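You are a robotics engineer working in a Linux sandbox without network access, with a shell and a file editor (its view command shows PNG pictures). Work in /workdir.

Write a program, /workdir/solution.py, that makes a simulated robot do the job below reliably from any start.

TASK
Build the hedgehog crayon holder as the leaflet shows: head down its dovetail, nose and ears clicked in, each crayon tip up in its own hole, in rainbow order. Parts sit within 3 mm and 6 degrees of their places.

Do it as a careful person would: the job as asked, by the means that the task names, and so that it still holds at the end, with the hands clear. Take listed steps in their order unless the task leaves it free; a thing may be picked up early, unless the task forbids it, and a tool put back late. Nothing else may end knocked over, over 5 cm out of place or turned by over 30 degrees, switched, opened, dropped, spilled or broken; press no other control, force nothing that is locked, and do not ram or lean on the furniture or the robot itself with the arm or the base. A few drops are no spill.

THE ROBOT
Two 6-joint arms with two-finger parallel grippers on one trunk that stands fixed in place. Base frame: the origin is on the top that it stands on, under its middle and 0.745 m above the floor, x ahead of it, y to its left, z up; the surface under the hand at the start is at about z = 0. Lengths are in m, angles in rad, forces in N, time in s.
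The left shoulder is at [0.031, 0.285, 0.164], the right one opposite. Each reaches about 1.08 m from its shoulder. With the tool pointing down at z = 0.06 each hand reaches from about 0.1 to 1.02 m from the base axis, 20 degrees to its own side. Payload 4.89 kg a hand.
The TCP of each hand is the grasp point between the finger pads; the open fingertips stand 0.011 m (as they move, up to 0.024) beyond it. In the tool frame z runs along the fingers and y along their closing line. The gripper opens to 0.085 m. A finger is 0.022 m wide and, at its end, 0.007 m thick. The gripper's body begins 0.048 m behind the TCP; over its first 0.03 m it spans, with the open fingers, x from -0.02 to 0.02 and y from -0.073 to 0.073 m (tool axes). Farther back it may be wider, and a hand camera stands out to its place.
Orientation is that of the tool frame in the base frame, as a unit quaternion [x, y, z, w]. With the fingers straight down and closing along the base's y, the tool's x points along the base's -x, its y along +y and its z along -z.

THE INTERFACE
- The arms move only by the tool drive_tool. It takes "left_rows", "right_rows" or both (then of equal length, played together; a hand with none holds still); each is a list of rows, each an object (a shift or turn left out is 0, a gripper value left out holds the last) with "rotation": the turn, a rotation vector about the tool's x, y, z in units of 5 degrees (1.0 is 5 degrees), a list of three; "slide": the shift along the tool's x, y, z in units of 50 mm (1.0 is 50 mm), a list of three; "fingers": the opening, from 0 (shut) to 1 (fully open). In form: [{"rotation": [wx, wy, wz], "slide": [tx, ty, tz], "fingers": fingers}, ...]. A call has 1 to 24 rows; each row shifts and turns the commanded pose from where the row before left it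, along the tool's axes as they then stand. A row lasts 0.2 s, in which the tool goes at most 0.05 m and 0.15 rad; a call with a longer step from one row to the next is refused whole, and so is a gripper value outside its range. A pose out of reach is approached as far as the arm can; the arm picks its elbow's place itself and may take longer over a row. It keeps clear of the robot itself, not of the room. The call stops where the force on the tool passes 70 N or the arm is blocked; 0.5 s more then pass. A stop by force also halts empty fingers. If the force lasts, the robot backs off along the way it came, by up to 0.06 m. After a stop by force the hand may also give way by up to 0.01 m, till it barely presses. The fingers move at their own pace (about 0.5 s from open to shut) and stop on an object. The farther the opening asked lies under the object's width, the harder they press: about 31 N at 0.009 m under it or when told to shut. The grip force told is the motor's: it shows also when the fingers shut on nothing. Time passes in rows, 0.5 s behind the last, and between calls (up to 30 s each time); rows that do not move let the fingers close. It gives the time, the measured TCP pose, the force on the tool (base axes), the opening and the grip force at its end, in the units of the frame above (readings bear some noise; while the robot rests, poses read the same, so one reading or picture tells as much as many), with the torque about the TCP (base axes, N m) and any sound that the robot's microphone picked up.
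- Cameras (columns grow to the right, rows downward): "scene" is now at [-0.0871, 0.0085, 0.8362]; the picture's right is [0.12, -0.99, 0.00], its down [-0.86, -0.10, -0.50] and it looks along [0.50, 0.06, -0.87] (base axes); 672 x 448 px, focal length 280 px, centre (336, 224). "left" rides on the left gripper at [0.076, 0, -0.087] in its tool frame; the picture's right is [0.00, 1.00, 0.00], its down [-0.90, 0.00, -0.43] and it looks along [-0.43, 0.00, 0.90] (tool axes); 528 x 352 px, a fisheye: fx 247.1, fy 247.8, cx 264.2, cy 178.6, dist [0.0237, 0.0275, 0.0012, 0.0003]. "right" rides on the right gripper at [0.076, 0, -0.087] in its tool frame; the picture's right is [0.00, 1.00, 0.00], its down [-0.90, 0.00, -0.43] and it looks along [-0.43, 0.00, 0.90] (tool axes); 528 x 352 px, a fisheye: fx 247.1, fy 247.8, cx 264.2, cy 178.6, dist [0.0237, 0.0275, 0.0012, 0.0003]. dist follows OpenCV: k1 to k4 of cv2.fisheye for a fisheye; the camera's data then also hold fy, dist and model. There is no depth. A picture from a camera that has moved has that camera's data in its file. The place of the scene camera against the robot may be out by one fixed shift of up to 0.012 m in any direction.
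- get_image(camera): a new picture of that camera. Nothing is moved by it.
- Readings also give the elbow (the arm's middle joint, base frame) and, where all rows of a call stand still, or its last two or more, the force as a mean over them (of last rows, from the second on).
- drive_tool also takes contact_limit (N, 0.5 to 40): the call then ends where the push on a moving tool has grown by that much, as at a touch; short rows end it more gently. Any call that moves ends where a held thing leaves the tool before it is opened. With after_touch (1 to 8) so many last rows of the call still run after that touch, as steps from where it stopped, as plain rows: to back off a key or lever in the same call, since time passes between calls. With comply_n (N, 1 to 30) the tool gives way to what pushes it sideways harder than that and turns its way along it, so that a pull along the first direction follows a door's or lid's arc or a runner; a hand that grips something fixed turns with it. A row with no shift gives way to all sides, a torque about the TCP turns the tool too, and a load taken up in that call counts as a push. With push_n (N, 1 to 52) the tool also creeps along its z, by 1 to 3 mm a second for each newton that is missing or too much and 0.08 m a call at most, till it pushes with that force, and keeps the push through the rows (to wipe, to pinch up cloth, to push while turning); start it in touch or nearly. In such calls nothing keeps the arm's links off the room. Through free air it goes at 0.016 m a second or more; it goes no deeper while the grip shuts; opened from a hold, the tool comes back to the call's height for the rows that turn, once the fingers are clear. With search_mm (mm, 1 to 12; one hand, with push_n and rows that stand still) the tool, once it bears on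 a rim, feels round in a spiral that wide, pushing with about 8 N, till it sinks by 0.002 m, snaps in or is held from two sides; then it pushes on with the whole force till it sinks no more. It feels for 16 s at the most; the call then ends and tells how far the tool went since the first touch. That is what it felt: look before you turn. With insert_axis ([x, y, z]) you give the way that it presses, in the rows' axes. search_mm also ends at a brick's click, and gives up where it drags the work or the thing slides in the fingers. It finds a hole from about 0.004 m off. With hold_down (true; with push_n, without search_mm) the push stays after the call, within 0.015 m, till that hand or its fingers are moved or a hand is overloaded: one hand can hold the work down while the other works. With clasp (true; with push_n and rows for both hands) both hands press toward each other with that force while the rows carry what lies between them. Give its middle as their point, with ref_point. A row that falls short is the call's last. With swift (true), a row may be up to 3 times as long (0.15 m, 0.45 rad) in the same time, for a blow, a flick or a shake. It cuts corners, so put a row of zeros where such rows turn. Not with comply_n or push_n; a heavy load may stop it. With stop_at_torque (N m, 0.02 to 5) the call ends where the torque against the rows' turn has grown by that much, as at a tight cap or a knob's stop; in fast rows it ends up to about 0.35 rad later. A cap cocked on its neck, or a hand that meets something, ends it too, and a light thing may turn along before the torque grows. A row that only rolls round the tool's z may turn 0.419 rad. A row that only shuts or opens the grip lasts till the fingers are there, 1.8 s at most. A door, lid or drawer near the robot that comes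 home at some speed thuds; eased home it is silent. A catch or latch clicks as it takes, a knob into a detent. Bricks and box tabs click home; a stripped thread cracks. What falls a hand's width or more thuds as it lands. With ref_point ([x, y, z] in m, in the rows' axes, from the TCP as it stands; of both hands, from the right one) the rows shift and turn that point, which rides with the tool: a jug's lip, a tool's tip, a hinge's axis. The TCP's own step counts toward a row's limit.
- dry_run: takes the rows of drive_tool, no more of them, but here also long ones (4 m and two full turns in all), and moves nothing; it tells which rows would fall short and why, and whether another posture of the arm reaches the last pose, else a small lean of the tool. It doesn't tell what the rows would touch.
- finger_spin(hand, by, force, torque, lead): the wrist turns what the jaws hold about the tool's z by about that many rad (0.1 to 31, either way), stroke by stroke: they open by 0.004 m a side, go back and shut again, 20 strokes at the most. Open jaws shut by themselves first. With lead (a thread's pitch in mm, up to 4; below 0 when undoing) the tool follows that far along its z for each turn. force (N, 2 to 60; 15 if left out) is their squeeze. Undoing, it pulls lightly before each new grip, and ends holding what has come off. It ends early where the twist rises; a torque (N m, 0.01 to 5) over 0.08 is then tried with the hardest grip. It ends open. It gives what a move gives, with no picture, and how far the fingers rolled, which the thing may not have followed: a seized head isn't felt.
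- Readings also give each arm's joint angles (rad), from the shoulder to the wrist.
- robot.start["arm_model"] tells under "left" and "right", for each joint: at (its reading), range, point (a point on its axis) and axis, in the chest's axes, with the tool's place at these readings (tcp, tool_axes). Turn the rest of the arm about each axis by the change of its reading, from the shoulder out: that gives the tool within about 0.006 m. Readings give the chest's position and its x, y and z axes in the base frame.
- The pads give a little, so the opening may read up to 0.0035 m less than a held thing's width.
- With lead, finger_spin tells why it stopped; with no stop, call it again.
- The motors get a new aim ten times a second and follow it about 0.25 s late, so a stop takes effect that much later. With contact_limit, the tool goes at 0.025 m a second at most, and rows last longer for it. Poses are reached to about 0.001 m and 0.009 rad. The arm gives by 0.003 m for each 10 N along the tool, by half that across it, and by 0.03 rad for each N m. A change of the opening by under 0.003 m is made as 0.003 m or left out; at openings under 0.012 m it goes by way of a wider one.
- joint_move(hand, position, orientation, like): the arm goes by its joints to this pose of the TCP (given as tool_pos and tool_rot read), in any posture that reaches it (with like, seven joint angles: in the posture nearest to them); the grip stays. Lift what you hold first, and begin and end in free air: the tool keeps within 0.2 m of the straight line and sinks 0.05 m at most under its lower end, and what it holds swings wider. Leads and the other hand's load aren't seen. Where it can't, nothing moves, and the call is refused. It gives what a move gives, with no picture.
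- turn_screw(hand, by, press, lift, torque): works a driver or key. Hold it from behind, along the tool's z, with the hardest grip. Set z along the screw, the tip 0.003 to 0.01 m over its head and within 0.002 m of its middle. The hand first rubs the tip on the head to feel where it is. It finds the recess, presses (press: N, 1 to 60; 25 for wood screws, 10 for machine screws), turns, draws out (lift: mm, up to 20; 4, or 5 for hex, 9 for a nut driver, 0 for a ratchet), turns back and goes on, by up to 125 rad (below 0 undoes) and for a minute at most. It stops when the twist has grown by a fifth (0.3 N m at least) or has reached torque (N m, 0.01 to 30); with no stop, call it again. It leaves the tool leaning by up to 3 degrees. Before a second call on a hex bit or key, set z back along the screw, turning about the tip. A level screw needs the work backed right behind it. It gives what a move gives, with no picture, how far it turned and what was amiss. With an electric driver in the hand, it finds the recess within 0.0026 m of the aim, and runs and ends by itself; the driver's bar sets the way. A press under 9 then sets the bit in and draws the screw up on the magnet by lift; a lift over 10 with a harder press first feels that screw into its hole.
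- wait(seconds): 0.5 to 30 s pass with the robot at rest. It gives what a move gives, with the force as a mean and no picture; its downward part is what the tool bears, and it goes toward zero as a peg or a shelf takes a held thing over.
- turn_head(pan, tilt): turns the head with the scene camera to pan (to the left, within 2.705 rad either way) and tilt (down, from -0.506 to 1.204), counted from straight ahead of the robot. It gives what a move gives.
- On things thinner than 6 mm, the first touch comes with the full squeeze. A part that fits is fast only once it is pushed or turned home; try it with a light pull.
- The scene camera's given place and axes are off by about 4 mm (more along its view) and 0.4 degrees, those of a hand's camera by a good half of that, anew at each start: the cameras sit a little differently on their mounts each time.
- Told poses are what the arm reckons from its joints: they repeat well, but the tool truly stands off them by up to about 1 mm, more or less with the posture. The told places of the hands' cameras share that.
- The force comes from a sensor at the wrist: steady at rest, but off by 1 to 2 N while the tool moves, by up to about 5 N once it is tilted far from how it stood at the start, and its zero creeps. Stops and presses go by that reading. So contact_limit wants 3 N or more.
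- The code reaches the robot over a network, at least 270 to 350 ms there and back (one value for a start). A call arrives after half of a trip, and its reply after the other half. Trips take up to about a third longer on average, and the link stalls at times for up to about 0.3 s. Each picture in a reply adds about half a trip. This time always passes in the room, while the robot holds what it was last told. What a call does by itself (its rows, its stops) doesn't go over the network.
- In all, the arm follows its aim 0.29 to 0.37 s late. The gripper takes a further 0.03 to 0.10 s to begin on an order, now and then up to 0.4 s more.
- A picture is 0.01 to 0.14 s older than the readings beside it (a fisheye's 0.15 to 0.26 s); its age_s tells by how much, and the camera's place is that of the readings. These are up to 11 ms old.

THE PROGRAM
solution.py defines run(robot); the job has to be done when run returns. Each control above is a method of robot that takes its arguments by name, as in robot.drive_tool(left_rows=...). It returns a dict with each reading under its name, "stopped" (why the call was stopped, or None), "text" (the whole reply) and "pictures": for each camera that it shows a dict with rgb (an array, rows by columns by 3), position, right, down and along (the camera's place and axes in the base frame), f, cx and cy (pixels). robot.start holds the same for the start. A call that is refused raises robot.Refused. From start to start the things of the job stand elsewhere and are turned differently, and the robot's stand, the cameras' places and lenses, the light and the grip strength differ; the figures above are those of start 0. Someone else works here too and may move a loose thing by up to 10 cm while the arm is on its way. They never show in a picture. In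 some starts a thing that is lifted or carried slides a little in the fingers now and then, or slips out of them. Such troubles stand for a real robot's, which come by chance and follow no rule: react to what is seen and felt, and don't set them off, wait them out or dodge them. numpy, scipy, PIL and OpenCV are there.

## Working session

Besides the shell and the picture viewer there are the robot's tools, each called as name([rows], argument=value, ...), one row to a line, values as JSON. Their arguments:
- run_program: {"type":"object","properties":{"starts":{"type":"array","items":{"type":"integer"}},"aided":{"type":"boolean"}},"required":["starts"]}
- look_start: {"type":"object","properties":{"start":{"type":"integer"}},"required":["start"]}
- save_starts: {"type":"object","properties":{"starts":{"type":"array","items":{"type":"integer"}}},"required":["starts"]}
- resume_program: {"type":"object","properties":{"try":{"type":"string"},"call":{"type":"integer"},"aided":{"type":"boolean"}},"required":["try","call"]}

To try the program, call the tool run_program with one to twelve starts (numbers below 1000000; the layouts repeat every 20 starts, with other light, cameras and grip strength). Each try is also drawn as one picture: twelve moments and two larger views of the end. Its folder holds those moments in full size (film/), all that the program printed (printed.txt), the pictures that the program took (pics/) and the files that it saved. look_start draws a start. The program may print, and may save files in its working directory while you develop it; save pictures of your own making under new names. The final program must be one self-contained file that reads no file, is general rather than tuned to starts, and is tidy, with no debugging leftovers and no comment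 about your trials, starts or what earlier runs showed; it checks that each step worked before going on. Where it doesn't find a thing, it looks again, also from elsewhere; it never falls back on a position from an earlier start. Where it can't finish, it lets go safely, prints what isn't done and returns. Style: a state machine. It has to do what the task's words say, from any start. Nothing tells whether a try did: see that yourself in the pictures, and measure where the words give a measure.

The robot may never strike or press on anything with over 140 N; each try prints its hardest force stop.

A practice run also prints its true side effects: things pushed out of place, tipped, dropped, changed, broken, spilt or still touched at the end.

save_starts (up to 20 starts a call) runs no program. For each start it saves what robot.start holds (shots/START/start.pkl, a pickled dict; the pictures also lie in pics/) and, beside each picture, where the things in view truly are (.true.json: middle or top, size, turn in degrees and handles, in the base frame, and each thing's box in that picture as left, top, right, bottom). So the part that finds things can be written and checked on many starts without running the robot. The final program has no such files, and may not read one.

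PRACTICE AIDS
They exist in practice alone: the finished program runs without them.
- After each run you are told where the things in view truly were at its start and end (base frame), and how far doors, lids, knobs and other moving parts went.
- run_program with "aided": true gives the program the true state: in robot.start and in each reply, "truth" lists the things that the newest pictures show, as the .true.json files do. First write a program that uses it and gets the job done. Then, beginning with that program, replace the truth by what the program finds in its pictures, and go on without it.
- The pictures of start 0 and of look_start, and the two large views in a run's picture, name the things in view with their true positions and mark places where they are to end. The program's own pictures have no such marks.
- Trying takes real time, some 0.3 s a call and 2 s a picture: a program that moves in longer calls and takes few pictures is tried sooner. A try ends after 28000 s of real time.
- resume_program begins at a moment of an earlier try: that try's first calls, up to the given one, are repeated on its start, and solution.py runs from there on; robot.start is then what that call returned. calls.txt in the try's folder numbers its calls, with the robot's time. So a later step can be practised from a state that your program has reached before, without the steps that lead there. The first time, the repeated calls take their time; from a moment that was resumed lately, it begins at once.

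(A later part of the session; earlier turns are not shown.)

```bash
cd /workdir; grep -v "^   pic" runs/015_start0/dbg.txt | cut -c1-150 | head -150
```

```text
-- begin head left 0
-- survey head right 10
  match body 0.71 [362.5 -28.4  38. ] yaw 89.4 err [-2.5  0.6 -0. ] T -90.0 0
  match head 0.75 [386.5 121.2  29. ] yaw -123.0 err [-2.5 -0.8  0. ] T 57.0 0
  match board 0.64 [355.9 -25.3  17.5] yaw 0.0 err [ 10.9 -25.3   4.5] T -90.0 0
  knob [0.302 0.335 0.016] 0.44 0.87 red 0.11
  knob [0.479 0.174 0.016] 0.43 0.86 red 0.79
  knob [0.308 0.115 0.016] 0.41 0.86 red 0.69
  knob [0.149 0.322 0.007] 0.31 0.37 red 0.31
  knob [0.329 0.186 0.016] 0.30 0.55 red 0.00
  knob [0.329 0.176 0.016] 0.30 0.55 red 0.01
  knob [0.329 0.208 0.016] 0.30 0.56 red -0.00
-- calibrate head left 50
  match body 0.82 [365.1 -28.5  38. ] yaw 89.7 err [ 0.1  0.5 -0. ] T -90.0 0
  mount [ 0.2   1.34 -1.4 ] [-0.33  0.15  0.26]
  match body 0.80 [364.3 -28.4  38. ] yaw 90.0 err [-0.7  0.6 -0. ] T -90.0 0
  mount [-2.43  3.79 -6.49] [-0.12  0.03 -0.03]
  match body 0.83 [364.1 -28.4  38. ] yaw 89.7 err [-0.9  0.6 -0. ] T -90.0 0
  match head 0.80 [389.2 122.4  29. ] yaw -122.9 err [0.2 0.4 0. ] T 57.0 0
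  match board 0.67 [358.4 -25.7  17.5] yaw 0.0 err [ 13.4 -25.7   4.5] T -90.0 0
  knob [0.306 0.336 0.016] 0.44 0.84 red 0.11
  knob [0.31  0.118 0.016] 0.43 0.87 red 0.66
  knob [0.482 0.175 0.016] 0.43 0.86 red 0.79
  knob [0.151 0.324 0.007] 0.33 0.36 red 0.38
  knob [0.331 0.19  0.016] 0.29 0.51 red 0.00
  knob [0.331 0.181 0.016] 0.28 0.55 red 0.03
  knob [0.331 0.209 0.016] 0.28 0.59 red -0.00
-- choose head right 127
-- plan head right 127
-- inspect head right 127
  match head 0.81 [389.2 122.1  29. ] yaw -122.8 err [0.2 0.1 0. ] T 57.0 0
-- choose head left 157
-- plan head left 157
-- approach head left 157
  match head 0.75 [389.4 122.   29. ] yaw -122.8 err [ 0.4 -0.   0. ] T 57.0 0
-- take head left 161
  width 54.0 err [-0.14  0.67  0.  ]
-- line_up head left 180
  match body 0.91 [365.8 -28.4  38. ] yaw 89.8 err [ 0.8  0.6 -0. ] T -90.0 0
  match head 0.62 [366.2  70.2  91.4] yaw 89.7 err [ 0.2 -0.8  0.4] T -90.0 0
  in hand [-0.48 -0.42  0.53] [ 0.  -0.1  0.2]
-- insert head left 192
   >> 77 stopped in row 10 (left hand): the force on the tool changed by as much as was asked; the commanded pose now lies on the row's line, as far a
  probe (0, 0) True [-0.07  0.45 38.49] [-0.3  0.3  0.6]
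   >> 83 stopped in row 11 (left hand): the force on the tool changed by as much as was asked; the commanded pose now lies on the row's line, as far a
  probe (-1, 0) True [-1.15  0.35 48.73] [-0.2 -0.1  0.7]
   >> 89 stopped in row 10 (left hand): the force on the tool changed by as much as was asked; the commanded pose now lies on the row's line, as far a
  probe (1, 0) True [ 0.85 -0.85 48.33] [ 1.  -0.2  1.4]
   >> 96 stopped in row 4 (left hand): the force on the tool changed by as much as was asked; the commanded pose now lies on the row's line, as far al
  probe (0, -1) True [ 0.65 -0.19 48.34] [0.7 0.3 0.9]
   >> 102 stopped in row 11 (left hand): the force on the tool changed by as much as was asked; the commanded pose now lies on the row's line, as far 
  probe (0, 1) True [ 0.41  0.78 48.35] [0.6 0.2 1.3]
   >> 108 stopped in row 11 (left hand): the force on the tool changed by as much as was asked; the commanded pose now lies on the row's line, as far 
  probe (-1, -1) True [-1.09 -0.51 48.65] [0.1 0.  1.2]
   >> 114 stopped in row 11 (left hand): the force on the tool changed by as much as was asked; the commanded pose now lies on the row's line, as far 
  probe (-1, 1) True [-0.19  0.45 48.36] [ 0.5 -0.6  1.1]
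   >> 121 stopped in row 9 (left hand): the force on the tool changed by as much as was asked; the commanded pose now lies on the row's line, as far a
  probe (1, -1) True [ 1.02 -1.14 39.16] [0.4 0.5 0.7]
   >> 128 stopped in row 21 (left hand): the force on the tool changed by as much as was asked; the commanded pose now lies on the row's line, as far 
  probe (1, 1) True [ 1.43 -0.23 24.29] [0.6 0.6 1.6]
   >> 136 stopped in row 4 (left hand): the force on the tool changed by as much as was asked; the commanded pose now lies on the row's line, as far a
  probe (-2, 0) True [-1.15 -0.21 16.23] [ 1.6 -0.4  1.7]
   >> 144 stopped in row 4 (left hand): the force on the tool changed by as much as was asked; the commanded pose now lies on the row's line, as far a
  probe (2, 0) True [ 0.87 -0.18 16.17] [-0.   0.6  1.7]
   >> 152 stopped in row 3 (left hand): the force on the tool changed by as much as was asked; the commanded pose now lies on the row's line, as far a
  probe (-2, -1) True [-1.62 -1.11 15.97] [-0.4 -0.9  0.6]
   >> 160 stopped in row 3 (left hand): the force on the tool changed by as much as was asked; the commanded pose now lies on the row's line, as far a
  probe (-2, 1) True [-1.67  1.05 16.19] [ 0.1 -1.5  2. ]
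   >> 168 stopped in row 4 (left hand): the force on the tool changed by as much as was asked; the commanded pose now lies on the row's line, as far a
  probe (2, -1) True [ 1.15 -0.76 16.13] [ 0.6 -0.2  2. ]
   >> 176 stopped in row 4 (left hand): the force on the tool changed by as much as was asked; the commanded pose now lies on the row's line, as far a
  probe (2, 1) True [ 0.99  0.89 16.11] [ 0.6 -0.5  1.2]
   >> 184 stopped in row 3 (left hand): the force on the tool changed by as much as was asked; the commanded pose now lies on the row's line, as far a
  probe (-3, 0) True [-1.59 -0.07 16.25] [-0.7 -0.1  2.5]
   >> 192 stopped in row 4 (left hand): the force on the tool changed by as much as was asked; the commanded pose now lies on the row's line, as far a
  probe (3, 0) True [ 1.49 -0.37 16.21] [ 0.8 -0.4  1.4]
   >> 200 stopped in row 4 (left hand): the force on the tool changed by as much as was asked; the commanded pose now lies on the row's line, as far a
  probe (0, -2) True [-0.23 -0.95 16.07] [-0.5 -0.2  2. ]
   >> 208 stopped in row 3 (left hand): the force on the tool changed by as much as was asked; the commanded pose now lies on the row's line, as far a
  probe (0, 2) True [-0.17  0.69 15.99] [ 0.1 -0.2  1.8]
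   >> 216 stopped in row 3 (left hand): the force on the tool changed by as much as was asked; the commanded pose now lies on the row's line, as far a
  probe (-1, -2) True [-1.26 -2.13 16.09] [-0.9 -0.7  0.8]
   >> 224 stopped in row 3 (left hand): the force on the tool changed by as much as was asked; the commanded pose now lies on the row's line, as far a
  probe (-1, 2) True [-1.13  0.89 16.17] [-1.  -0.9  1.8]
   >> 232 stopped in row 3 (left hand): the force on the tool changed by as much as was asked; the commanded pose now lies on the row's line, as far a
  probe (1, -2) True [ 0.83 -1.45 16.09] [-0.5  0.6  1.2]
   >> 240 stopped in row 4 (left hand): the force on the tool changed by as much as was asked; the commanded pose now lies on the row's line, as far a
  probe (1, 2) True [ 0.63  1.78 16.09] [-0.9  0.9  1. ]
   >> 247 stopped in row 24 (left hand): the force on the tool changed by as much as was asked; the commanded pose now lies on the row's line, as far 
  probe (-3, -1) True [-2.23 -0.52 16.08] [0.3 0.5 0.8]
   >> 255 stopped in row 3 (left hand): the force on the tool changed by as much as was asked; the commanded pose now lies on the row's line, as far a
  probe (-3, 1) True [-2.35 -0.61 15.93] [ 1.7 -1.   2.3]
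!! head: it does not go in
-- recover head left 590
-- put_back head left 590
   >> 259 stopped in row 19 (left hand): the force on the tool changed by as much as was asked; the commanded pose now lies on the row's line, as far 
-- survey head left 606
  match body 0.82 [363.9 -30.9  38. ] yaw 90.4 err [-1.1  0.1 -0. ] T -89.0 0
  match head 0.81 [391.1 122.7  29. ] yaw -122.4 err [ 0.1 -0.3  0. ] T 57.0 0
  match board 0.66 [358.6 -25.9  17.5] yaw 0.0 err [ 13.6 -25.9   4.5] T -90.0 0
  knob [0.306 0.336 0.016] 0.44 0.82 red 0.11
  knob [0.311 0.118 0.016] 0.44 0.86 red 0.65
  knob [0.482 0.175 0.016] 0.42 0.85 red 0.76
  knob [0.151 0.324 0.007] 0.33 0.38 red 0.48
  knob [0.331 0.182 0.016] 0.28 0.54 red 0.00
  knob [0.331 0.171 0.016] 0.27 0.52 red 0.02
  knob [0.331 0.209 0.016] 0.26 0.54 red -0.00
-- choose head right 647
-- plan head right 647
-- inspect head right 647
  match head 0.81 [391.3 122.8  29. ] yaw -122.5 err [ 0.3 -0.2  0. ] T 57.0 0
-- choose head left 671
-- plan head left 671
-- approach head left 671
  match head 0.65 [391.  122.5  29. ] yaw -122.8 err [ 0.  -0.5  0. ] T 57.0 0
-- take head left 675
  width 54.0 err [-0.08 -0.08 -1.  ]
-- line_up head left 694
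  match body 0.92 [365. -31.  38.] yaw 90.6 err [ 0. -0. -0.] T -89.0 0
  match head 0.76 [364.5  67.7  91.3] yaw 90.9 err [ 0.5 -1.3 -0.7] T -89.0 0
  in hand [-0.47 -0.1  -0.24] [ 0.  -0.4  0.4]
-- insert head left 706
   >> 311 stopped in row 10 (left hand): the force on the tool changed by as much as was asked; the commanded pose now lies on the row's line, as far 
  probe (0, 0) True [-0.44  0.16 37.9 ] [-0.1  1.3  0.6]
   >> 318 stopped in row 11 (left hand): the force on the tool changed by as much as was asked; the commanded pose now lies on the row's line, as far 
  probe (-1, 0) True [-0.88  0.2  37.12] [ 0.3 -0.   1.4]
   >> 325 stopped in row 11 (left hand): the force on the tool changed by as much as was asked; the commanded pose now lies on the row's line, as far 
  probe (1, 0) True [ 0.09  0.35 37.84] [-1.5  0.2  1.4]
  probe (0, -1) False [-1.15 -0.27 -0.  ] [-0.2  1.2  5.2]
-- verify head left 776
  match head 0.83 [364.5  67.   26.9] yaw 90.6 err [ 0.5 -1.  -2.1] T -89.0 0
  seat [-1.  -0.5 -2.1] [0.  0.  0.1]
-- accept head left 778
-- choose head left 778
-- plan nose left 778
-- inspect nose left 778
  knob [0.307 0.337 0.016] 0.48 0.88 red 0.09
  match nose 0.88 [305.5 340.5  17. ] yaw -86.8 err [ 0.5 -0.5  1. ] T 93.0 90
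  match nose 0.85 [305.2 340.4  16.2] yaw -86.5 err [ 0.2 -0.6  0.2] T 93.0 90
-- choose nose left 789
-- plan nose left 789
-- approach nose left 789
  match nose 0.83 [305.  340.4  16.2] yaw -85.7 err [-0.  -0.6  0.2] T 93.0 90
-- take nose left 798
  width 14.4 err [ 0.05 -0.36  0.33]
-- line_up nose left 817
  match head 0.85 [364.3  67.1  29. ] yaw 90.6 err [ 0.3 -0.9  0. ] T -89.0 0
  match nose 0.71 [364.2 104.2  62.8] yaw 31.1 err [0.2 9.2 4.8] T 91.0 1
  in hand [-8.75  0.71  4.61] [ 0.  -0.1 -0. ]
  match head 0.71 [364.5  67.1  29. ] yaw 90.6 err [ 0.5 -0.9  0. ] T -89.0 0
```

```bash
cd /workdir && grep -v "^   pic" runs/015_start0/dbg.txt | grep -v "knob\|match board" | cut -c1-130 | sed -n '132,215p'; tail -1 runs/015_start0/dbg.txt; grep -m1 "commanded pose now lies" runs/015_start0/calls.txt runs/01[01]*/printed.txt | cut -c1-400; head -c 1500 runs/015_start0/calls.txt; ls -la runs/015_start0 | head -20
```

```text
  match body 0.83 [364.2 -30.8  38. ] yaw 90.1 err [-0.8  0.2 -0. ] T -90.0 0
-- choose nose right 891
-- plan nose right 891
-- inspect nose right 891
  match nose 0.80 [304.1 346.6  16.4] yaw -84.5 err [ 0.1 -0.4  0.4] T -2.0 90
  match nose 0.82 [304.1 346.6  16.2] yaw -84.4 err [ 0.1 -0.4  0.2] T -2.0 90
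-- choose nose left 915
-- plan nose left 915
-- approach nose left 915
  match nose 0.91 [303.4 346.8  16.2] yaw -85.0 err [-0.6 -0.2  0.2] T -2.0 90
-- take nose left 921
  width 14.4 err [ 0.08 -0.84 -0.69]
-- line_up nose left 939
  match head 0.83 [364.2  67.   29. ] yaw 90.8 err [ 0.2 -1.   0. ] T -89.0 0
  match nose 0.69 [365.  101.9  62.7] yaw 162.9 err [1.  7.9 5.7] T 90.0 2
  in hand [-6.27  0.94  4.63] [-0.  -0.1  0. ]
  match head 0.74 [364.6  67.   29. ] yaw 90.8 err [ 0.6 -1.   0. ] T -89.0 0
-- insert nose left 949
!! nose: the hand has no room at the part's place
-- recover nose left 949
-- put_back nose left 949
   >> 414 stopped in row 24 (left hand): the force on the tool changed by as much as was asked; the commanded pose now lies on the
-- survey nose left 970
  match body 0.83 [364.2 -30.7  38. ] yaw 90.0 err [-0.8  0.3 -0. ] T -90.0 0
-- choose nose right 1013
-- plan nose right 1013
-- inspect nose right 1013
  match nose 0.87 [302.6 351.4  16.9] yaw -85.0 err [ 0.6 -0.6  0.9] T -2.0 90
  match nose 0.84 [302.5 351.4  16.2] yaw -83.7 err [ 0.5 -0.6  0.2] T -2.0 90
-- choose nose left 1036
-- plan nose left 1036
-- approach nose left 1036
  match nose 0.84 [302.  351.3  16.2] yaw -83.0 err [ 0.  -0.7  0.2] T -2.0 90
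-- take nose left 1042
  width 14.4 err [ 0.25 -0.16 -0.27]
-- line_up nose left 1061
  match head 0.84 [364.5  67.1  29. ] yaw 90.6 err [ 0.5 -0.9  0. ] T -89.0 0
  match nose 0.73 [364.2 101.   61.8] yaw 59.5 err [0.2 8.  4.8] T 90.0 2
  in hand [-6.02  0.5   4.44] [ 0.  -0.3  0. ]
  match head 0.71 [364.3  67.1  29. ] yaw 90.6 err [ 0.3 -0.9  0. ] T -89.0 0
-- insert nose left 1071
!! nose: the hand has no room at the part's place
-- recover nose left 1071
-- put_back nose left 1071
   >> 463 stopped in row 24 (left hand): the force on the tool changed by as much as was asked; the commanded pose now lies on the
-- survey nose left 1092
  match body 0.82 [364.3 -30.8  38. ] yaw 90.1 err [-0.7  0.2 -0. ] T -90.0 0
-- choose nose right 1135
-- plan nose right 1135
-- inspect nose right 1135
  match nose 0.84 [301.8 355.8  16.8] yaw -84.2 err [ 0.8 -0.2  0.8] T -3.0 90
  match nose 0.81 [301.7 355.8  16.2] yaw -82.8 err [ 0.7 -0.2  0.2] T -3.0 90
-- choose nose left 1158
-- plan nose left 1158
-- approach nose left 1158
  match nose 0.89 [301.2 355.7  16.2] yaw -83.3 err [ 0.2 -0.3  0.2] T -3.0 90
-- take nose left 1164
  width 14.4 err [-0.23 -0.2  -0.25]
-- line_up nose left 1182
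  match head 0.84 [364.2  67.2  29. ] yaw 90.5 err [ 0.2 -0.8  0. ] T -89.0 0
  match nose 0.64 [364.5 107.7  64.6] yaw -17.5 err [ 0.5 11.7  6.6] T 91.0 1
  in hand [-11.5    0.68   6.56] [ 0.  -0.1 -0. ]
  match head 0.73 [364.4  67.2  29. ] yaw 90.5 err [ 0.4 -0.8  0. ] T -89.0 0
-- insert nose left 1192
!! nose: the hand has no room at the part's place
-- recover nose left 1192
-- put_back nose left 1192
   >> 512 stopped in row 22 (left hand): the force on the tool changed by as much as was asked; the commanded pose now lies on the
-- survey nose left 1212
  match body 0.84 [364.3 -30.8  38. ] yaw 90.2 err [-0.7  0.2 -0. ] T -90.0 0
-- choose nose right 1256
-- plan nose right 1256
-- inspect nose right 1256
  match nose 0.80 [300.9 361.6  17.4] yaw -84.2 err [-0.1 -0.4  1.4] T -2.0 90
  match nose 0.77 [300.8 361.6  16.2] yaw -81.8 err [-0.2 -0.4  0.2] T -2.0 90
-- choose nose left 1279
-- plan nose left 1279
-- approach nose left 1279
  match nose 0.94 [300.4 361.5  16.2] yaw -85.5 err [-0.6 -0.5  0.2] T -2.0 90
-- take nose left 1285
  width 14.4 err [-0.32  0.14 -0.55]
-- line_up nose left 1303
  match head 0.85 [364.2  67.1  29. ] yaw 90.6 err [ 0.2 -0.9  0. ] T -89.0 0
  match nose 0.69 [364.1 106.3  64.3] yaw -120.0 err [ 0.1 10.3  6.3] T 90.0 1
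cpu 100 calls 648
1 5.4 s drive_tool
2 10.0 s drive_tool
3 14.8 s drive_tool
4 15.1 s get_image
5 19.1 s drive_tool
6 19.5 s get_image
7 23.0 s drive_tool
8 23.4 s get_image
9 27.3 s drive_tool
10 27.7 s get_image
11 32.6 s drive_tool
12 37.4 s drive_tool
13 37.8 s get_image
14 41.7 s drive_tool
15 42.1 s get_image
16 45.6 s drive_tool
17 46.0 s get_image
18 50.0 s drive_tool
19 50.3 s get_image
20 66.8 s drive_tool
21 69.2 s drive_tool
22 69.6 s get_image
23 73.8 s drive_tool
24 74.1 s get_image
25 77.9 s drive_tool
26 78.3 s get_image
27 83.1 s drive_tool
28 83.4 s get_image
29 87.6 s drive_tool
30 88.0 s get_image
31 94.3 s drive_tool
32 98.9 s drive_tool
33 104.8 s drive_tool
34 109.1 s drive_tool
35 109.5 s get_image
36 113.5 s drive_tool
37 113.8 s get_image
38 117.4 s drive_tool
39 117.8 s get_image
40 122.6 s drive_tool
41 123.0 s get_image
42 127.2 s drive_tool
43 127.6 s get_image
44 143.7 s drive_tool
45 147.7 s drive_tool
46 153.5 s drive_tool
47 156.6 s drive_tool
48 157.0 s get_image
49 161.1 s drive_tool
50 161.4 s get_image
51 163.0 s drive_tool
52 164.4 s drive_tool
53 165.8 s drive_tool
54 167.2 s drive_tool
55 170.9 s drive_tool
56 172.3 s drive_tool
57 173.7 s drive_tool
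58 175.1 s drive_tool
59 176.4 s drive_tool
60 178.4 s drive_tool
61 180.2 s drive_tool
62 186.3 s drive_tool
63 188.1 s drive_tool
64 188.5 s get_image
65 192.4 s drive_tool
66 192.8 s get_image
67 194.4 s drive_tool
68 195.8 s drive_tool
69 197.2 s drive_tool
70 198.5 s drive_tool
71 200.1 s drive_tool
72total 65900
drwxr-xr-x  4 agent agent     4096 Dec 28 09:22 .
drwxr-xr-x 25 agent agent     4096 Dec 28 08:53 ..
-rw-r--r--  1 agent agent    14869 Jan  1  1970 calls.txt
-rw-r--r--  1 agent agent    22843 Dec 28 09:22 dbg.txt
drwxr-xr-x  2 agent agent     4096 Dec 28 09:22 film
-rw-r--r--  1 agent agent  1923951 Jan  1  1970 film.png
-rw-r--r--  1 agent agent    12610 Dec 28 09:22 fits.pkl
-rw-r--r--  1 agent agent 65397933 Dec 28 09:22 log.pkl
drwxr-xr-x  2 agent agent    12288 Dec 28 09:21 pics
-rw-r--r--  1 agent agent      618 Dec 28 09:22 printed.txt
-rw-r--r--  1 agent agent    67622 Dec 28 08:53 solution.py
```

```bash
cd /workdir; ls; wc -l src/*; cat src/00* src/10_math.py src/15_kit.py src/20_view.py
```

```text
__pycache__
build.sh
dev
pics
runs
shots
solution.py
src
start0
tab.py
v
   84 src/10_math.py
  108 src/15_kit.py
   89 src/20_view.py
  136 src/30_find.py
  145 src/32_fit.py
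  230 src/40_arm.py
  109 src/45_parts.py
  523 src/50_job.py
 1424 total
"""Builds the hedgehog crayon holder: head, nose, ears, then the crayons.

The parts are found with the hand cameras by fitting models of their shapes to
the pictures. Every grasp is planned against these models, and every step is
checked by touch and by sight before the state machine goes on.
"""
import itertools
import math

import cv2
import numpy as np
from scipy.optimize import least_squares, linear_sum_assignment
from scipy.spatial import ConvexHull, cKDTree
from scipy.spatial.transform import Rotation

MM = 1e-3
DEG = math.pi / 180
UP = np.array([0.0, 0.0, 1.0])


# ---------------------------------------------------------------- poses (4 x 4)

def unit(v):
    v = np.asarray(v, float)
    return v / np.maximum(np.linalg.norm(v, axis=-1, keepdims=True), 1e-12)


def frame(rotation=None, position=(0, 0, 0)):
    pose = np.eye(4)
    pose[:3, :3] = np.eye(3) if rotation is None else rotation
    pose[:3, 3] = position
    return pose


def shift(x=0.0, y=0.0, z=0.0):
    return frame(None, (x, y, z))


def turn(x=0.0, y=0.0, z=0.0):
    """The pose that turns by the rotation vector (x, y, z)."""
    return frame(cv2.Rodrigues(np.array([x, y, z], float))[0])


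def inverse(pose):
    return frame(pose[:3, :3].T, -pose[:3, :3].T @ pose[:3, 3])


def carry(pose, points):
    return np.asarray(points) @ pose[:3, :3].T + pose[:3, 3]


def rotation_vector(pose):
    return Rotation.from_matrix(pose[:3, :3]).as_rotvec()


def swing(axis):
    """The shortest rotation vector that takes the vertical to this axis."""
    across = np.cross(UP, axis)
    return unit(across) * math.atan2(np.linalg.norm(across), axis[2])


def level(yaw):
    return np.array([math.cos(yaw), math.sin(yaw), 0.0])


def wrapped(radians):
    return (radians + math.pi) % (2 * math.pi) - math.pi


def heading(vector):
    return math.atan2(vector[1], vector[0])


def pointing(axis, position):
    """The pose at this position that has its z along the axis and its y level."""
    return shift(*position) @ turn(z=heading(axis)) @ turn(y=angle(axis, UP))


def gap(a, b):
    return float(np.linalg.norm(a[:3, 3] - b[:3, 3]))


def angle(a, b):
    return math.acos(np.clip(unit(a) @ unit(b), -1, 1))


# ---------------------------------------------------------------- the kit's shapes

class Shape:
    """Convex lumps and dark spots (x, y, z, normal, radius), given in millimetres.

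    A spot with a zero normal is a ball.
    """

    def __init__(self, lumps, spots=(), spacing=3.0):
        self.lumps = [np.asarray(lump, float) * MM for lump in lumps]
        self.spots = [(np.array(s[:3]) * MM, unit(s[3:6]), s[6] * MM) for s in spots]
        self.skins = [surface(lump, spacing * MM) for lump in self.lumps]
        self.skin = np.concatenate(self.skins)
        self.middle = (self.skin.min(axis=0) + self.skin.max(axis=0)) / 2


class Thing:
    """A shape with its believed pose; `pose` is None while it is not found."""

    def __init__(self, name, shape, pose=None):
        self.name, self.shape, self.pose = name, shape, pose
        self.spots = list(shape.spots)

    @property
    def middle(self):
        return carry(self.pose, self.shape.middle)


def surface(corners, spacing):
    """Points about this far apart all over a convex lump."""
    points = [corners]
    for a, b, c in corners[ConvexHull(corners).simplices]:
        n = math.ceil(np.linalg.norm([b - a, c - a, c - b], axis=1).max() / spacing * 1.5)
        u, v = np.mgrid[:n + 1, :n + 1].reshape(2, -1, 1) / n
        points.append((a + u * (b - a) + v * (c - a))[(u + v)[:, 0] < 1.001])
    points = np.concatenate(points)
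    return points[np.unique(np.round(points / spacing), axis=0, return_index=True)[1]]


def block(x, y, z):
    return np.array(list(itertools.product(x, y, z)), float)


def lathe(*profile):
    """A body of revolution about z from (height, radius) pairs."""
    around = np.arange(32) * math.pi / 16
    return [(r * math.cos(a), r * math.sin(a), z) for z, r in profile for a in around]


def mirrored(points):
    return [(x, side * y, z) for x, y, z in points for side in (1, -1)]


def dome():
    """The hedgehog's body: an ellipsoid, cut flat underneath and in front."""
    points = []
    for t in np.linspace(math.acos(51.5 / 90), math.pi - 0.02, 36):
        s = math.sin(t)
        low = -math.asin(min(1.0, 10 / (48 * s)))
        points += [(90 * math.cos(t) - 51.5, 56 * s * math.cos(u), 10 + 48 * s * math.sin(u))
                   for u in np.linspace(low, math.pi - low, 36)]
    return points


# Body and head share one frame: on the board, under the mouth of the dovetail,
# x towards the snout and y to the hedgehog's left.
# Crayon holes from head to tail: x, y and z of the rim, and the lean towards the tail.
CRAYON_HOLES = [(-30.85, 18.5, 52.5, -9.0), (-60.5, 18.5, 53.75, 1.3),
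                (-89.2, 17.55, 49.8, 12.0), (-115.95, 15.55, 39.5, 23.8)]
HOLE_SPLAY = 14 * DEG
HOLE_DEPTH = 22 * MM
# The leaflet's order: colour, side of the hedgehog, hole.
CRAYON_PLAN = [("pink", -1, 3), ("purple", -1, 2), ("blue", -1, 1), ("teal", -1, 0),
               ("green", 1, 3), ("yellow", 1, 2), ("orange", 1, 1), ("red", 1, 0)]
CRAYON_HUES = {"red": 0, "orange": 18, "yellow": 45, "green": 109, "teal": 182, "blue": 222,
               "purple": 265, "pink": 335}
PEG_HOLES = {"nose": (56.5, 0.0, 16.1), "right ear": (11.1, -13.65, 40.0),
             "left ear": (11.1, 13.65, 40.0)}
STEM_LENGTH = 10.5 * MM
KNOB_LENGTH = 15.5 * MM
KNOB_RADIUS = 7.2 * MM
CRAYON_LENGTH = 88 * MM
CRAYON_RADIUS = 7 * MM
BOARD_TOP = 9 * MM
BOARD_HALF = np.array([155, 370]) * MM
RACK_HOLES = [(x * MM, y * MM) for x in (65, -35) for y in (-156, -202, -248, -294)]

BODY = Shape([dome()], [
    (x, side * y, z, (x + 51.5) / 90 ** 2, side * y / 56 ** 2, (z - 10) / 48 ** 2, 7.6)
    for _, side, hole in CRAYON_PLAN for x, y, z, _ in [CRAYON_HOLES[hole]]], spacing=4)
HEAD = Shape(
    [mirrored([(x, y, z) for x in (0.2, 21.8) for y, z in ((25, 0), (27, 5), (27, 35), (23, 40))]
              + [(44, 12, 0), (44, 14, 5), (44, 14, 17), (44, 4, 23.5)]),
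     mirrored([(x, y, z) for x in (39, 60) for y, z in ((9.5, 0), (11.4, 4), (11.4, 11), (7.5, 16))]
              + [(66.5, 5, 0), (66.5, 7, 4), (66.5, 7, 9), (66.5, 3, 13.5)]),
     mirrored([(x, y, z) for x, y in ((0.2, 6.9), (-9.9, 11)) for z in (9.5, 40)])],
    [(*hole, 0, 0, 1, 3.5) for hole in PEG_HOLES.values()]
    + [(32.5, side * 9.55, 32.7, 0, 0, 0, 2.6) for side in (1, -1)])
# A peg's frame is at its shoulder with z towards the knob; a crayon's at its foot.
PEG = Shape([lathe((0, 6.7), (0.6, 7.2), (9.5, 7.2), (12, 6.5), (14, 4.8), (15.2, 2.6), (15.5, 0.5)),
             lathe((-10.5, 2.6), (-9.8, 3.3), (0, 3.3))], spacing=2)
CRAYON = Shape([lathe((0, 6.5), (0.6, 7), (73, 7)), lathe((73, 5.8), (88, 1.8))])
RACKS = Shape([block(x, (-308, -142), (0, 17)) for x in ((51, 78), (-50, -24))]
              + [block((-40.5, -20.5), (142.5, 258.5), (0, 12))])
LEAFLET = Shape([[(x, y + side, z) for side in (-30, 30) for x, z in ((0, 0), (193, 0), (147, 265))]
                 for y in range(-180, 181, 60)], spacing=8)


# ---------------------------------------------------------------- the gripper's shape

WRIST_TO_TCP = 0.242
FINGER_HALF = 11 * MM
FULL_OPENING = 85 * MM


def fingertip(width):
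    """How far the fingertips stand beyond the TCP at this opening."""
    return math.sqrt(57.5 ** 2 - (width / MM / 2 - 5.6) ** 2) * MM - 33 * MM


def gripper_boxes(width):
    """Rows of (low corner, high corner, room wanted) for the half of the hand at y > 0."""
    w, tip = width / MM / 2, fingertip(width) / MM
    return np.array([
        (-11, w, tip - 19, 11, w + 7.5, tip, 0),
        (-11, w, tip - 38, 11, w + 13, tip - 19, 1),
        (-14, w, tip - 58, 14, w + 32, tip - 38, 2),
        (-20, 0, -100, 20, max(62, w + 31), -44, 4),
        (-42, 0, -150, 42, 42, -65, 6),
        (0, 0, -135, 100, 25, -72, 8)]) * MM


# ---------------------------------------------------------------- pictures

class View:
    """A picture from a hand camera; `mount` corrects the camera's told place."""

    def __init__(self, camera, picture, mount, tool, width):
        self.camera = camera
        self.image = picture["rgb"].astype(np.float32)
        u, _, vt = np.linalg.svd(np.array([picture[k] for k in ("right", "down", "along")]).T)
        self.told = frame(u @ vt, picture["position"])
        self.focal = np.array([picture["f"], picture["fy"]])
        self.centre = np.array([picture["cx"], picture["cy"]])
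        self.lens = np.r_[np.asarray(picture["dist"], float)[::-1], 1.0]
        self.tool = tool
        self.remount(mount)
        self.free = self.outside_of_hand(width)

    def remount(self, mount):
        self.pose = self.told @ shift(*mount[:3]) @ turn(*mount[3:])
        self.eye = self.pose[:3, 3]

    def project(self, points):
        local = (np.asarray(points) - self.eye) @ self.pose[:3, :3]
        radius = np.hypot(local[..., 0], local[..., 1]) + 1e-12
        off_axis = np.minimum(np.arctan2(radius, local[..., 2]), 1.6)
        bent = off_axis * np.polyval(self.lens, off_axis ** 2)
        return local[..., :2] * (bent / radius)[..., None] * self.focal + self.centre

    def colours(self, pixels):
        pixels = np.asarray(pixels, np.float32)
        return cv2.remap(self.image, pixels.reshape(len(pixels), -1, 2), None, cv2.INTER_CUBIC,
                         borderMode=cv2.BORDER_REPLICATE).reshape(*pixels.shape[:-1], 3)

    def outside_of_hand(self, width):
        free = np.zeros(self.image.shape[:2], np.uint8)
        cv2.circle(free, tuple(self.centre.astype(int).tolist()), 278, 1, -1)
        for box in gripper_boxes(width)[:4]:
            for side in (1, -1):
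                corners = block(*(np.linspace(a, b, 4) for a, b in zip(box[:3], box[3:6])))
                self.paint(free, carry(self.tool, corners * (1, side, 1)), 0)
        return cv2.erode(free, np.ones((3, 3), np.uint8), iterations=2,
                         borderType=cv2.BORDER_CONSTANT, borderValue=0)

    def paint(self, mask, points, value):
        cv2.fillConvexPoly(mask, cv2.convexHull(np.round(self.project(points)).astype(np.int32)), value)

    def mask(self, hiding, depth=np.inf):
        """Where neither the hand nor a part of these things nearer than `depth` is in the way."""
        free = np.ones_like(self.free)
        for thing in hiding:
            for skin in thing.shape.skins:
                points = carry(thing.pose, skin)
                points = points[np.linalg.norm(points - self.eye, axis=1) < depth]
                points = points[unit(points - self.eye) @ self.pose[:3, 2] > 0.3]
                if len(points):
                    self.paint(free, points, 0)
        return cv2.erode(free, np.ones((3, 3), np.uint8)) & self.free


def inside(mask, pixels):
    column = np.clip(np.round(pixels[..., 0]).astype(int), 0, mask.shape[1] - 1)
    row = np.clip(np.round(pixels[..., 1]).astype(int), 0, mask.shape[0] - 1)
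    return mask[row, column] > 0cat: 'src/00*': No such file or directory
```

```bash
cd /workdir; cat src/30_find.py src/32_fit.py
```

```text
# ---------------------------------------------------------------- searching the pictures

class Chart:
    """A level grid onto which views are redrawn, so that they can be searched together."""

    CELL = 1.25 * MM

    def __init__(self, sights, middle, half):
        cells = np.ceil(2 * np.broadcast_to(half, 2) / self.CELL).astype(int)
        self.grid = np.asarray(middle)[:2] - half + self.CELL * np.moveaxis(np.indices(cells), 0, -1)
        self.sights = sights

    def points(self, height, stride=1):
        return np.dstack([self.grid, np.broadcast_to(height, self.grid.shape[:2])])[::stride, ::stride]

    def layer(self, height, measure, stride=1):
        """A measure of the colours at this height; near and steep views count most."""
        points = self.points(height, stride)
        total, weights = 0.0, 3.0
        for view, mask in self.sights:
            pixels = view.project(points)
            ray = points - view.eye
            weight = inside(mask, pixels) * ray[..., 2] ** 2 / np.sum(ray ** 2, axis=-1) ** 2
            total += weight * measure(view.colours(pixels))
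            weights += weight
        return (total / weights).astype(np.float32)

    def search(self, probes, yaws, floor, least, allowed=True):
        """The pose on the floor at which the probes (layer, x, y) have their highest mean."""
        best, pose = least, None
        for yaw in yaws:
            offsets = carry(turn(z=yaw), [(x, y, 0) for _, x, y in probes]) / self.CELL
            total = sum(slid(layer, *offset[:2]) for (layer, _, _), offset in zip(probes, offsets))
            total = np.where(allowed, total / len(probes), -np.inf)
            cell = np.unravel_index(total.argmax(), total.shape)
            if total[cell] > best:
                best, pose = total[cell], shift(*self.grid[cell], floor) @ turn(z=yaw)
        return pose


def slid(layer, rows, columns):
    return cv2.warpAffine(layer, np.array([[1.0, 0, -columns], [0, 1.0, -rows]]), layer.shape[::-1],
                          flags=cv2.INTER_NEAREST)


def coolness(colours):
    """High on the mat and on paper, low on wood."""
    blurred = cv2.GaussianBlur(colours, (0, 0), 1.5)
    return np.clip((blurred[..., 2] + 5) / (blurred[..., 0] + 5), 0.6, 1.0) - 0.8


def darkness(radius, powers):
    """A measure of how much darker a disc is than nearly all of the ring around it.

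    The powers of red, green and blue say what counts as dark.
    """
    cells = radius / Chart.CELL

    def measure(colours):
        grey = np.exp(np.log(cv2.GaussianBlur(colours, (0, 0), 0.7).clip(0) + 10) @ np.float32(powers))
        core, soft = (cv2.GaussianBlur(grey, (0, 0), cells * share) for share in (0.5, 0.25))
        ring = np.sort([slid(soft, 1.7 * cells * math.cos(a), 1.7 * cells * math.sin(a))
                        for a in np.arange(8) * math.pi / 4], axis=0)[2]
        return np.clip(1 - core / (ring + 1e-3), 0, 0.5)
    return measure


def search_board(chart):
    cool = chart.layer(BOARD_TOP / 2, coolness)
    probes = []
    for layer, half in ((cool, BOARD_HALF - 4 * MM), (-cool, BOARD_HALF + 4 * MM)):
        for along, side in itertools.product(np.linspace(-0.9, 0.9, 7), (1, -1)):
            probes += [(layer, *(half * (along, side))), (layer, *(half * (side, along)))]
    return chart.search(probes, np.arange(-15, 16) * DEG, BOARD_TOP, 0.04)


def search_leaflet(chart, board):
    """The leaflet's foot is a pale edge on the table beyond the board."""
    cool = chart.layer(0.0, coolness)
    probes = [(sign * cool, sign * 4 * MM, y * MM) for y in range(-200, 201, 40) for sign in (1, -1)]
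    probes += [(-cool, 6 * MM, side * y * MM) for y in (216, 230, 250) for side in (1, -1)]
    beyond = (chart.grid - board[:2, 3]) @ board[:2, 0] - BOARD_HALF[0]
    return chart.search(probes, np.arange(-15, 16) * DEG, 0.0, 0.04, (beyond > 0.005) & (beyond < 0.15))


def search_spots(chart, spots):
    """The pose on the board of the thing that has these dark spots."""
    layers, probes = {}, []
    for (x, y, z), _, radius in spots:
        key = (round(z / (4 * MM)), radius)
        if key not in layers:
            layers[key] = chart.layer(BOARD_TOP + z, darkness(radius, (1, 0, 0)))
        probes.append((layers[key], x, y))
    return chart.search(probes, np.arange(0, 360, 3) * DEG, BOARD_TOP, 0.18)


def search_knobs(chart, room):
    """Places on the floor that look like a peg's knob, the likeliest first, with their contrast."""
    height = cv2.GaussianBlur(room.floor(chart.points(0.0)), (0, 0), 8) + KNOB_RADIUS
    layer = cv2.GaussianBlur(chart.layer(height, darkness(KNOB_RADIUS, (-1.5, 2.5, 0))), (0, 0), 1.5)
    peaks = (layer == cv2.dilate(layer, np.ones((9, 9), np.uint8))) & (layer > 0.16)
    return sorted(zip(chart.points(height)[peaks], layer[peaks]), key=lambda knob: -knob[1])


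def colour_error(colours, name):
    """How far the hue and saturation are from those of this crayon."""
    colours = np.asarray(colours, np.float32)
    hsv = cv2.cvtColor(colours.clip(1).reshape(-1, 1, 3), cv2.COLOR_RGB2HSV).reshape(colours.shape)
    wanted = (0.5 if name == "pink" else 0.8) * np.exp(1j * DEG * CRAYON_HUES[name])
    return np.abs(hsv[..., 1] * np.exp(1j * DEG * hsv[..., 0]) - wanted)


def colour_at(points, sights):
    """The usual colour that is seen at these points."""
    samples = [np.zeros((1, 3))]
    for view, mask in sights:
        pixels = view.project(points)
        samples.append(view.colours(pixels)[inside(mask, pixels)])
    return np.median(np.concatenate(samples), axis=0)


def search_colour(chart, name):
    """The middle and the axis of the longest rod of a crayon's colour, however it lies."""
    heights = np.arange(6, 120, 5) * MM
    cloud = np.concatenate([
        chart.points(z, 2)[chart.layer(z, lambda c: colour_error(c, name) < 0.25, 2) > 0.7] for z in heights])
    if len(cloud) < 20:
        return None
    tree = cKDTree(cloud)
    rod = cloud[tree.query_ball_point(cloud, 0.02, return_length=True).argmax()]
    for _ in range(3):
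        near = cloud[tree.query_ball_point(rod, 0.06)]
        rod = near.mean(axis=0)
    return rod, np.linalg.svd(near - rod, full_matrices=False)[2][0]


# ---------------------------------------------------------------- fitting shapes to pictures

def outline(view, thing, step):
    """Points of the thing on its outline in this view, their pixels and the outline's normals."""
    eye = carry(inverse(thing.pose), view.eye)
    axes = turn(*swing(unit(thing.shape.middle - eye)))[:3, :3]

    def flat(points):
        local = (points - eye) @ axes
        return local[:, :2] / np.maximum(local[:, 2:], 1e-3) * view.focal[0]

    rings = [lump[cv2.convexHull(flat(lump).astype(np.float32), returnPoints=False).ravel()]
             for lump in thing.shape.lumps]
    rings = [np.r_[ring, ring[:1]] for ring in rings]
    pairs = []
    for ring in rings:
        length = np.r_[0, np.cumsum(np.linalg.norm(np.diff(flat(ring), axis=0), axis=1))]
        at = np.arange(step / 2, length[-1], max(step, length[-1] / 150))
        pair = np.array([np.array([np.interp(at + nudge, length, c) for c in ring.T]).T
                         for nudge in (0, -0.4, 0.4)])
        for other in rings:
            if other is not ring:
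                corners = flat(other)
                outward = unit(np.diff(corners, axis=0))[:, ::-1] * (1, -1)
                beyond = np.sum((flat(pair[0])[:, None] - corners[:-1]) * outward, axis=-1)
                pair = pair[:, beyond.max(axis=1) > 1]
        pairs.append(pair)
    pairs = np.concatenate(pairs, axis=1)
    pixels = view.project(carry(thing.pose, pairs))
    return pairs[0], pixels[0], unit(pixels[2] - pixels[1])[:, ::-1] * (1, -1)


def nearest_edges(view, pixels, normals, span):
    """How far along each normal the clearest edge lies, and how clear it is (0 to 1)."""
    steps = np.arange(-span - 1, span + 1.01, 0.25)
    lines = pixels[:, None] + normals[:, None] * steps[:, None]
    sideways = normals[:, None, ::-1] * (0.7, -0.7)
    profile = sum(view.colours(lines + k * sideways) for k in (-1, 0, 1)) / 3
    slope = np.linalg.norm(profile[:, 6:] - profile[:, :-6], axis=-1)
    slope /= np.linalg.norm(profile.mean(axis=1), axis=-1)[:, None] + 40
    steps, rows = steps[3:-3], np.arange(len(pixels))
    peak = np.argmax(slope * np.exp(-0.5 * (steps / span) ** 2), axis=1)
    for _ in range(3):
        peak = np.clip(peak, 1, len(steps) - 2)
        before, top, after = (slope[rows, peak + k] for k in (-1, 0, 1))
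        summit = steps[peak] + 0.125 * np.clip((before - after) / np.minimum(before - 2 * top + after, -1e-9), -2, 2)
        peak += (after > top).astype(int) - (before > top)
    return summit, np.minimum(top / 0.2, 1)


def spot_rim(view, pose, spot, free):
    """A spot's pixel and its rim around that, or None if the view has no plain sight of it."""
    centre, normal, radius = spot
    sight = unit(carry(inverse(pose), view.eye) - centre)
    facing = normal if normal.any() else sight
    middle = view.project(carry(pose, centre))
    rim = view.project(carry(pose @ shift(*centre) @ turn(*swing(facing)), lathe((0, radius)))) - middle
    return (middle, rim) if facing @ sight > 0.7 and inside(free, middle + 1.3 * rim).all() else None


def spot_centre(view, middle, rim, span):
    """The pixel at the middle of the dark spot that has this rim, or None."""
    size = np.linalg.norm(rim, axis=1)
    around = np.round(middle).astype(int) + np.mgrid[-span:span + 1, -span:span + 1].reshape(2, -1).T
    core, ring = (view.colours(around[:, None] + share * rim[::4])[..., 0] for share in (0.5, 1.6))
    darker = 1 - (core.mean(axis=1) + 10) / (np.sort(ring, axis=1)[:, 1] + 10)
    middle = around[darker.argmax()].astype(float)
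    shares = np.linspace(0, 1.8, 37)
    for _ in range(3):
        profile = view.colours(middle + rim[:, None] * shares[:, None])[..., 0]
        level = (np.quantile(profile[:, :12], 0.3) + profile[:, 24:].max(axis=1, keepdims=True)) / 2
        index = np.argmax(profile[:, 8:] > level, axis=1) + 8
        low, high = (profile[np.arange(len(rim)), index + k] for k in (-1, 0))
        reach = (shares[index] - 0.05 * np.clip((high - level[:, 0]) / (high - low + 1e-6), 0, 1)) * size
        design = np.c_[unit(rim), size]
        weight = np.ones(len(rim))
        for _ in range(3):
            solution = np.linalg.lstsq(design * weight[:, None], reach * weight, rcond=None)[0]
            misfit = np.abs(design @ solution - reach)
            weight = 1 / np.hypot(1, misfit / 0.3)
        middle += np.clip(solution[:2], -2, 2)
    plain = darker.max() > 0.3 and 0.65 < solution[2] < 1.35 and np.median(misfit) < 0.2 + 0.03 * size.mean()
    return middle if plain else None


def fit(thing, sights, leeway, reach=4 * MM, mount=None):
    """Moves the thing until its outline and spots match the views; returns how well (0 to 1).

    `leeway` is the likely error of its pose, in mm along and degrees about its own axes, and
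    `reach` how far to look for its edges. A `mount` is that of the views, and is corrected too.
    """
    sigma = np.r_[np.multiply(leeway, [MM] * 3 + [DEG] * 3), [3 * MM] * 3, [0.5 * DEG] * 3]
    moving = np.flatnonzero(np.r_[leeway, [mount is not None] * 6])
    middle = shift(*thing.shape.middle)
    start, state, values = thing.pose @ middle, np.zeros(12), np.zeros(len(moving))

    def place(values):
        state[moving] = values * sigma[moving]
        thing.pose = start @ shift(*state[:3]) @ turn(*state[3:6]) @ inverse(middle)
        if mount is not None:
            mount[:] = state[6:]
            for view, _ in sights:
                view.remount(mount)

    def misfits(values, marks):
        place(values)
        return np.concatenate(
            [weights * np.sum((view.project(carry(thing.pose, points)) - pixels) * normals, axis=1)
             for view, points, pixels, normals, weights in marks] + [0.3 * values])

    for share in (1, 0.6, 0.3, 0):
        marks, matched, sought = [], 0.0, 0.0
        for view, free in sights:
            span = max(2, round(share * reach * view.focal[0] / np.linalg.norm(thing.middle - view.eye)))
            points, pixels, normals = outline(view, thing, 1.5)
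            shown = inside(free, pixels)
            sought += max(shown.sum(), 0.4 * len(shown))
            if shown.any():
                points, pixels, normals = points[shown], pixels[shown], normals[shown]
                offsets, clarity = nearest_edges(view, pixels, normals, span)
                matched += clarity @ np.exp(-0.5 * offsets ** 2)
                marks.append((view, points, pixels + normals * offsets[:, None], normals,
                                  clarity * (0.1 if thing.shape.spots else 0.6)))
            for spot in thing.spots:
                rim = spot_rim(view, thing.pose, spot, free)
                pixel = rim and spot_centre(view, *rim, span)
                sought += 20 * bool(rim)
                if pixel is not None:
                    matched += 20
                    marks.append((view, spot[0], pixel, np.eye(2), 1.0))
        if not marks:
            return 0.0
        values = least_squares(misfits, values, args=(marks,), loss="soft_l1",
                               f_scale=0.25 + share, max_nfev=6).x
        place(values)
    return matched / sought


def best_fit(shape, poses, sights, leeway, reach=4 * MM):
    """How well the shape fits from the best of these poses on, and the pose that it ends in."""
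    things = [Thing("guess", shape, pose) for pose in poses]
    scores = [fit(thing, sights, leeway, reach) for thing in things]
    return max(scores), things[int(np.argmax(scores))].pose
```

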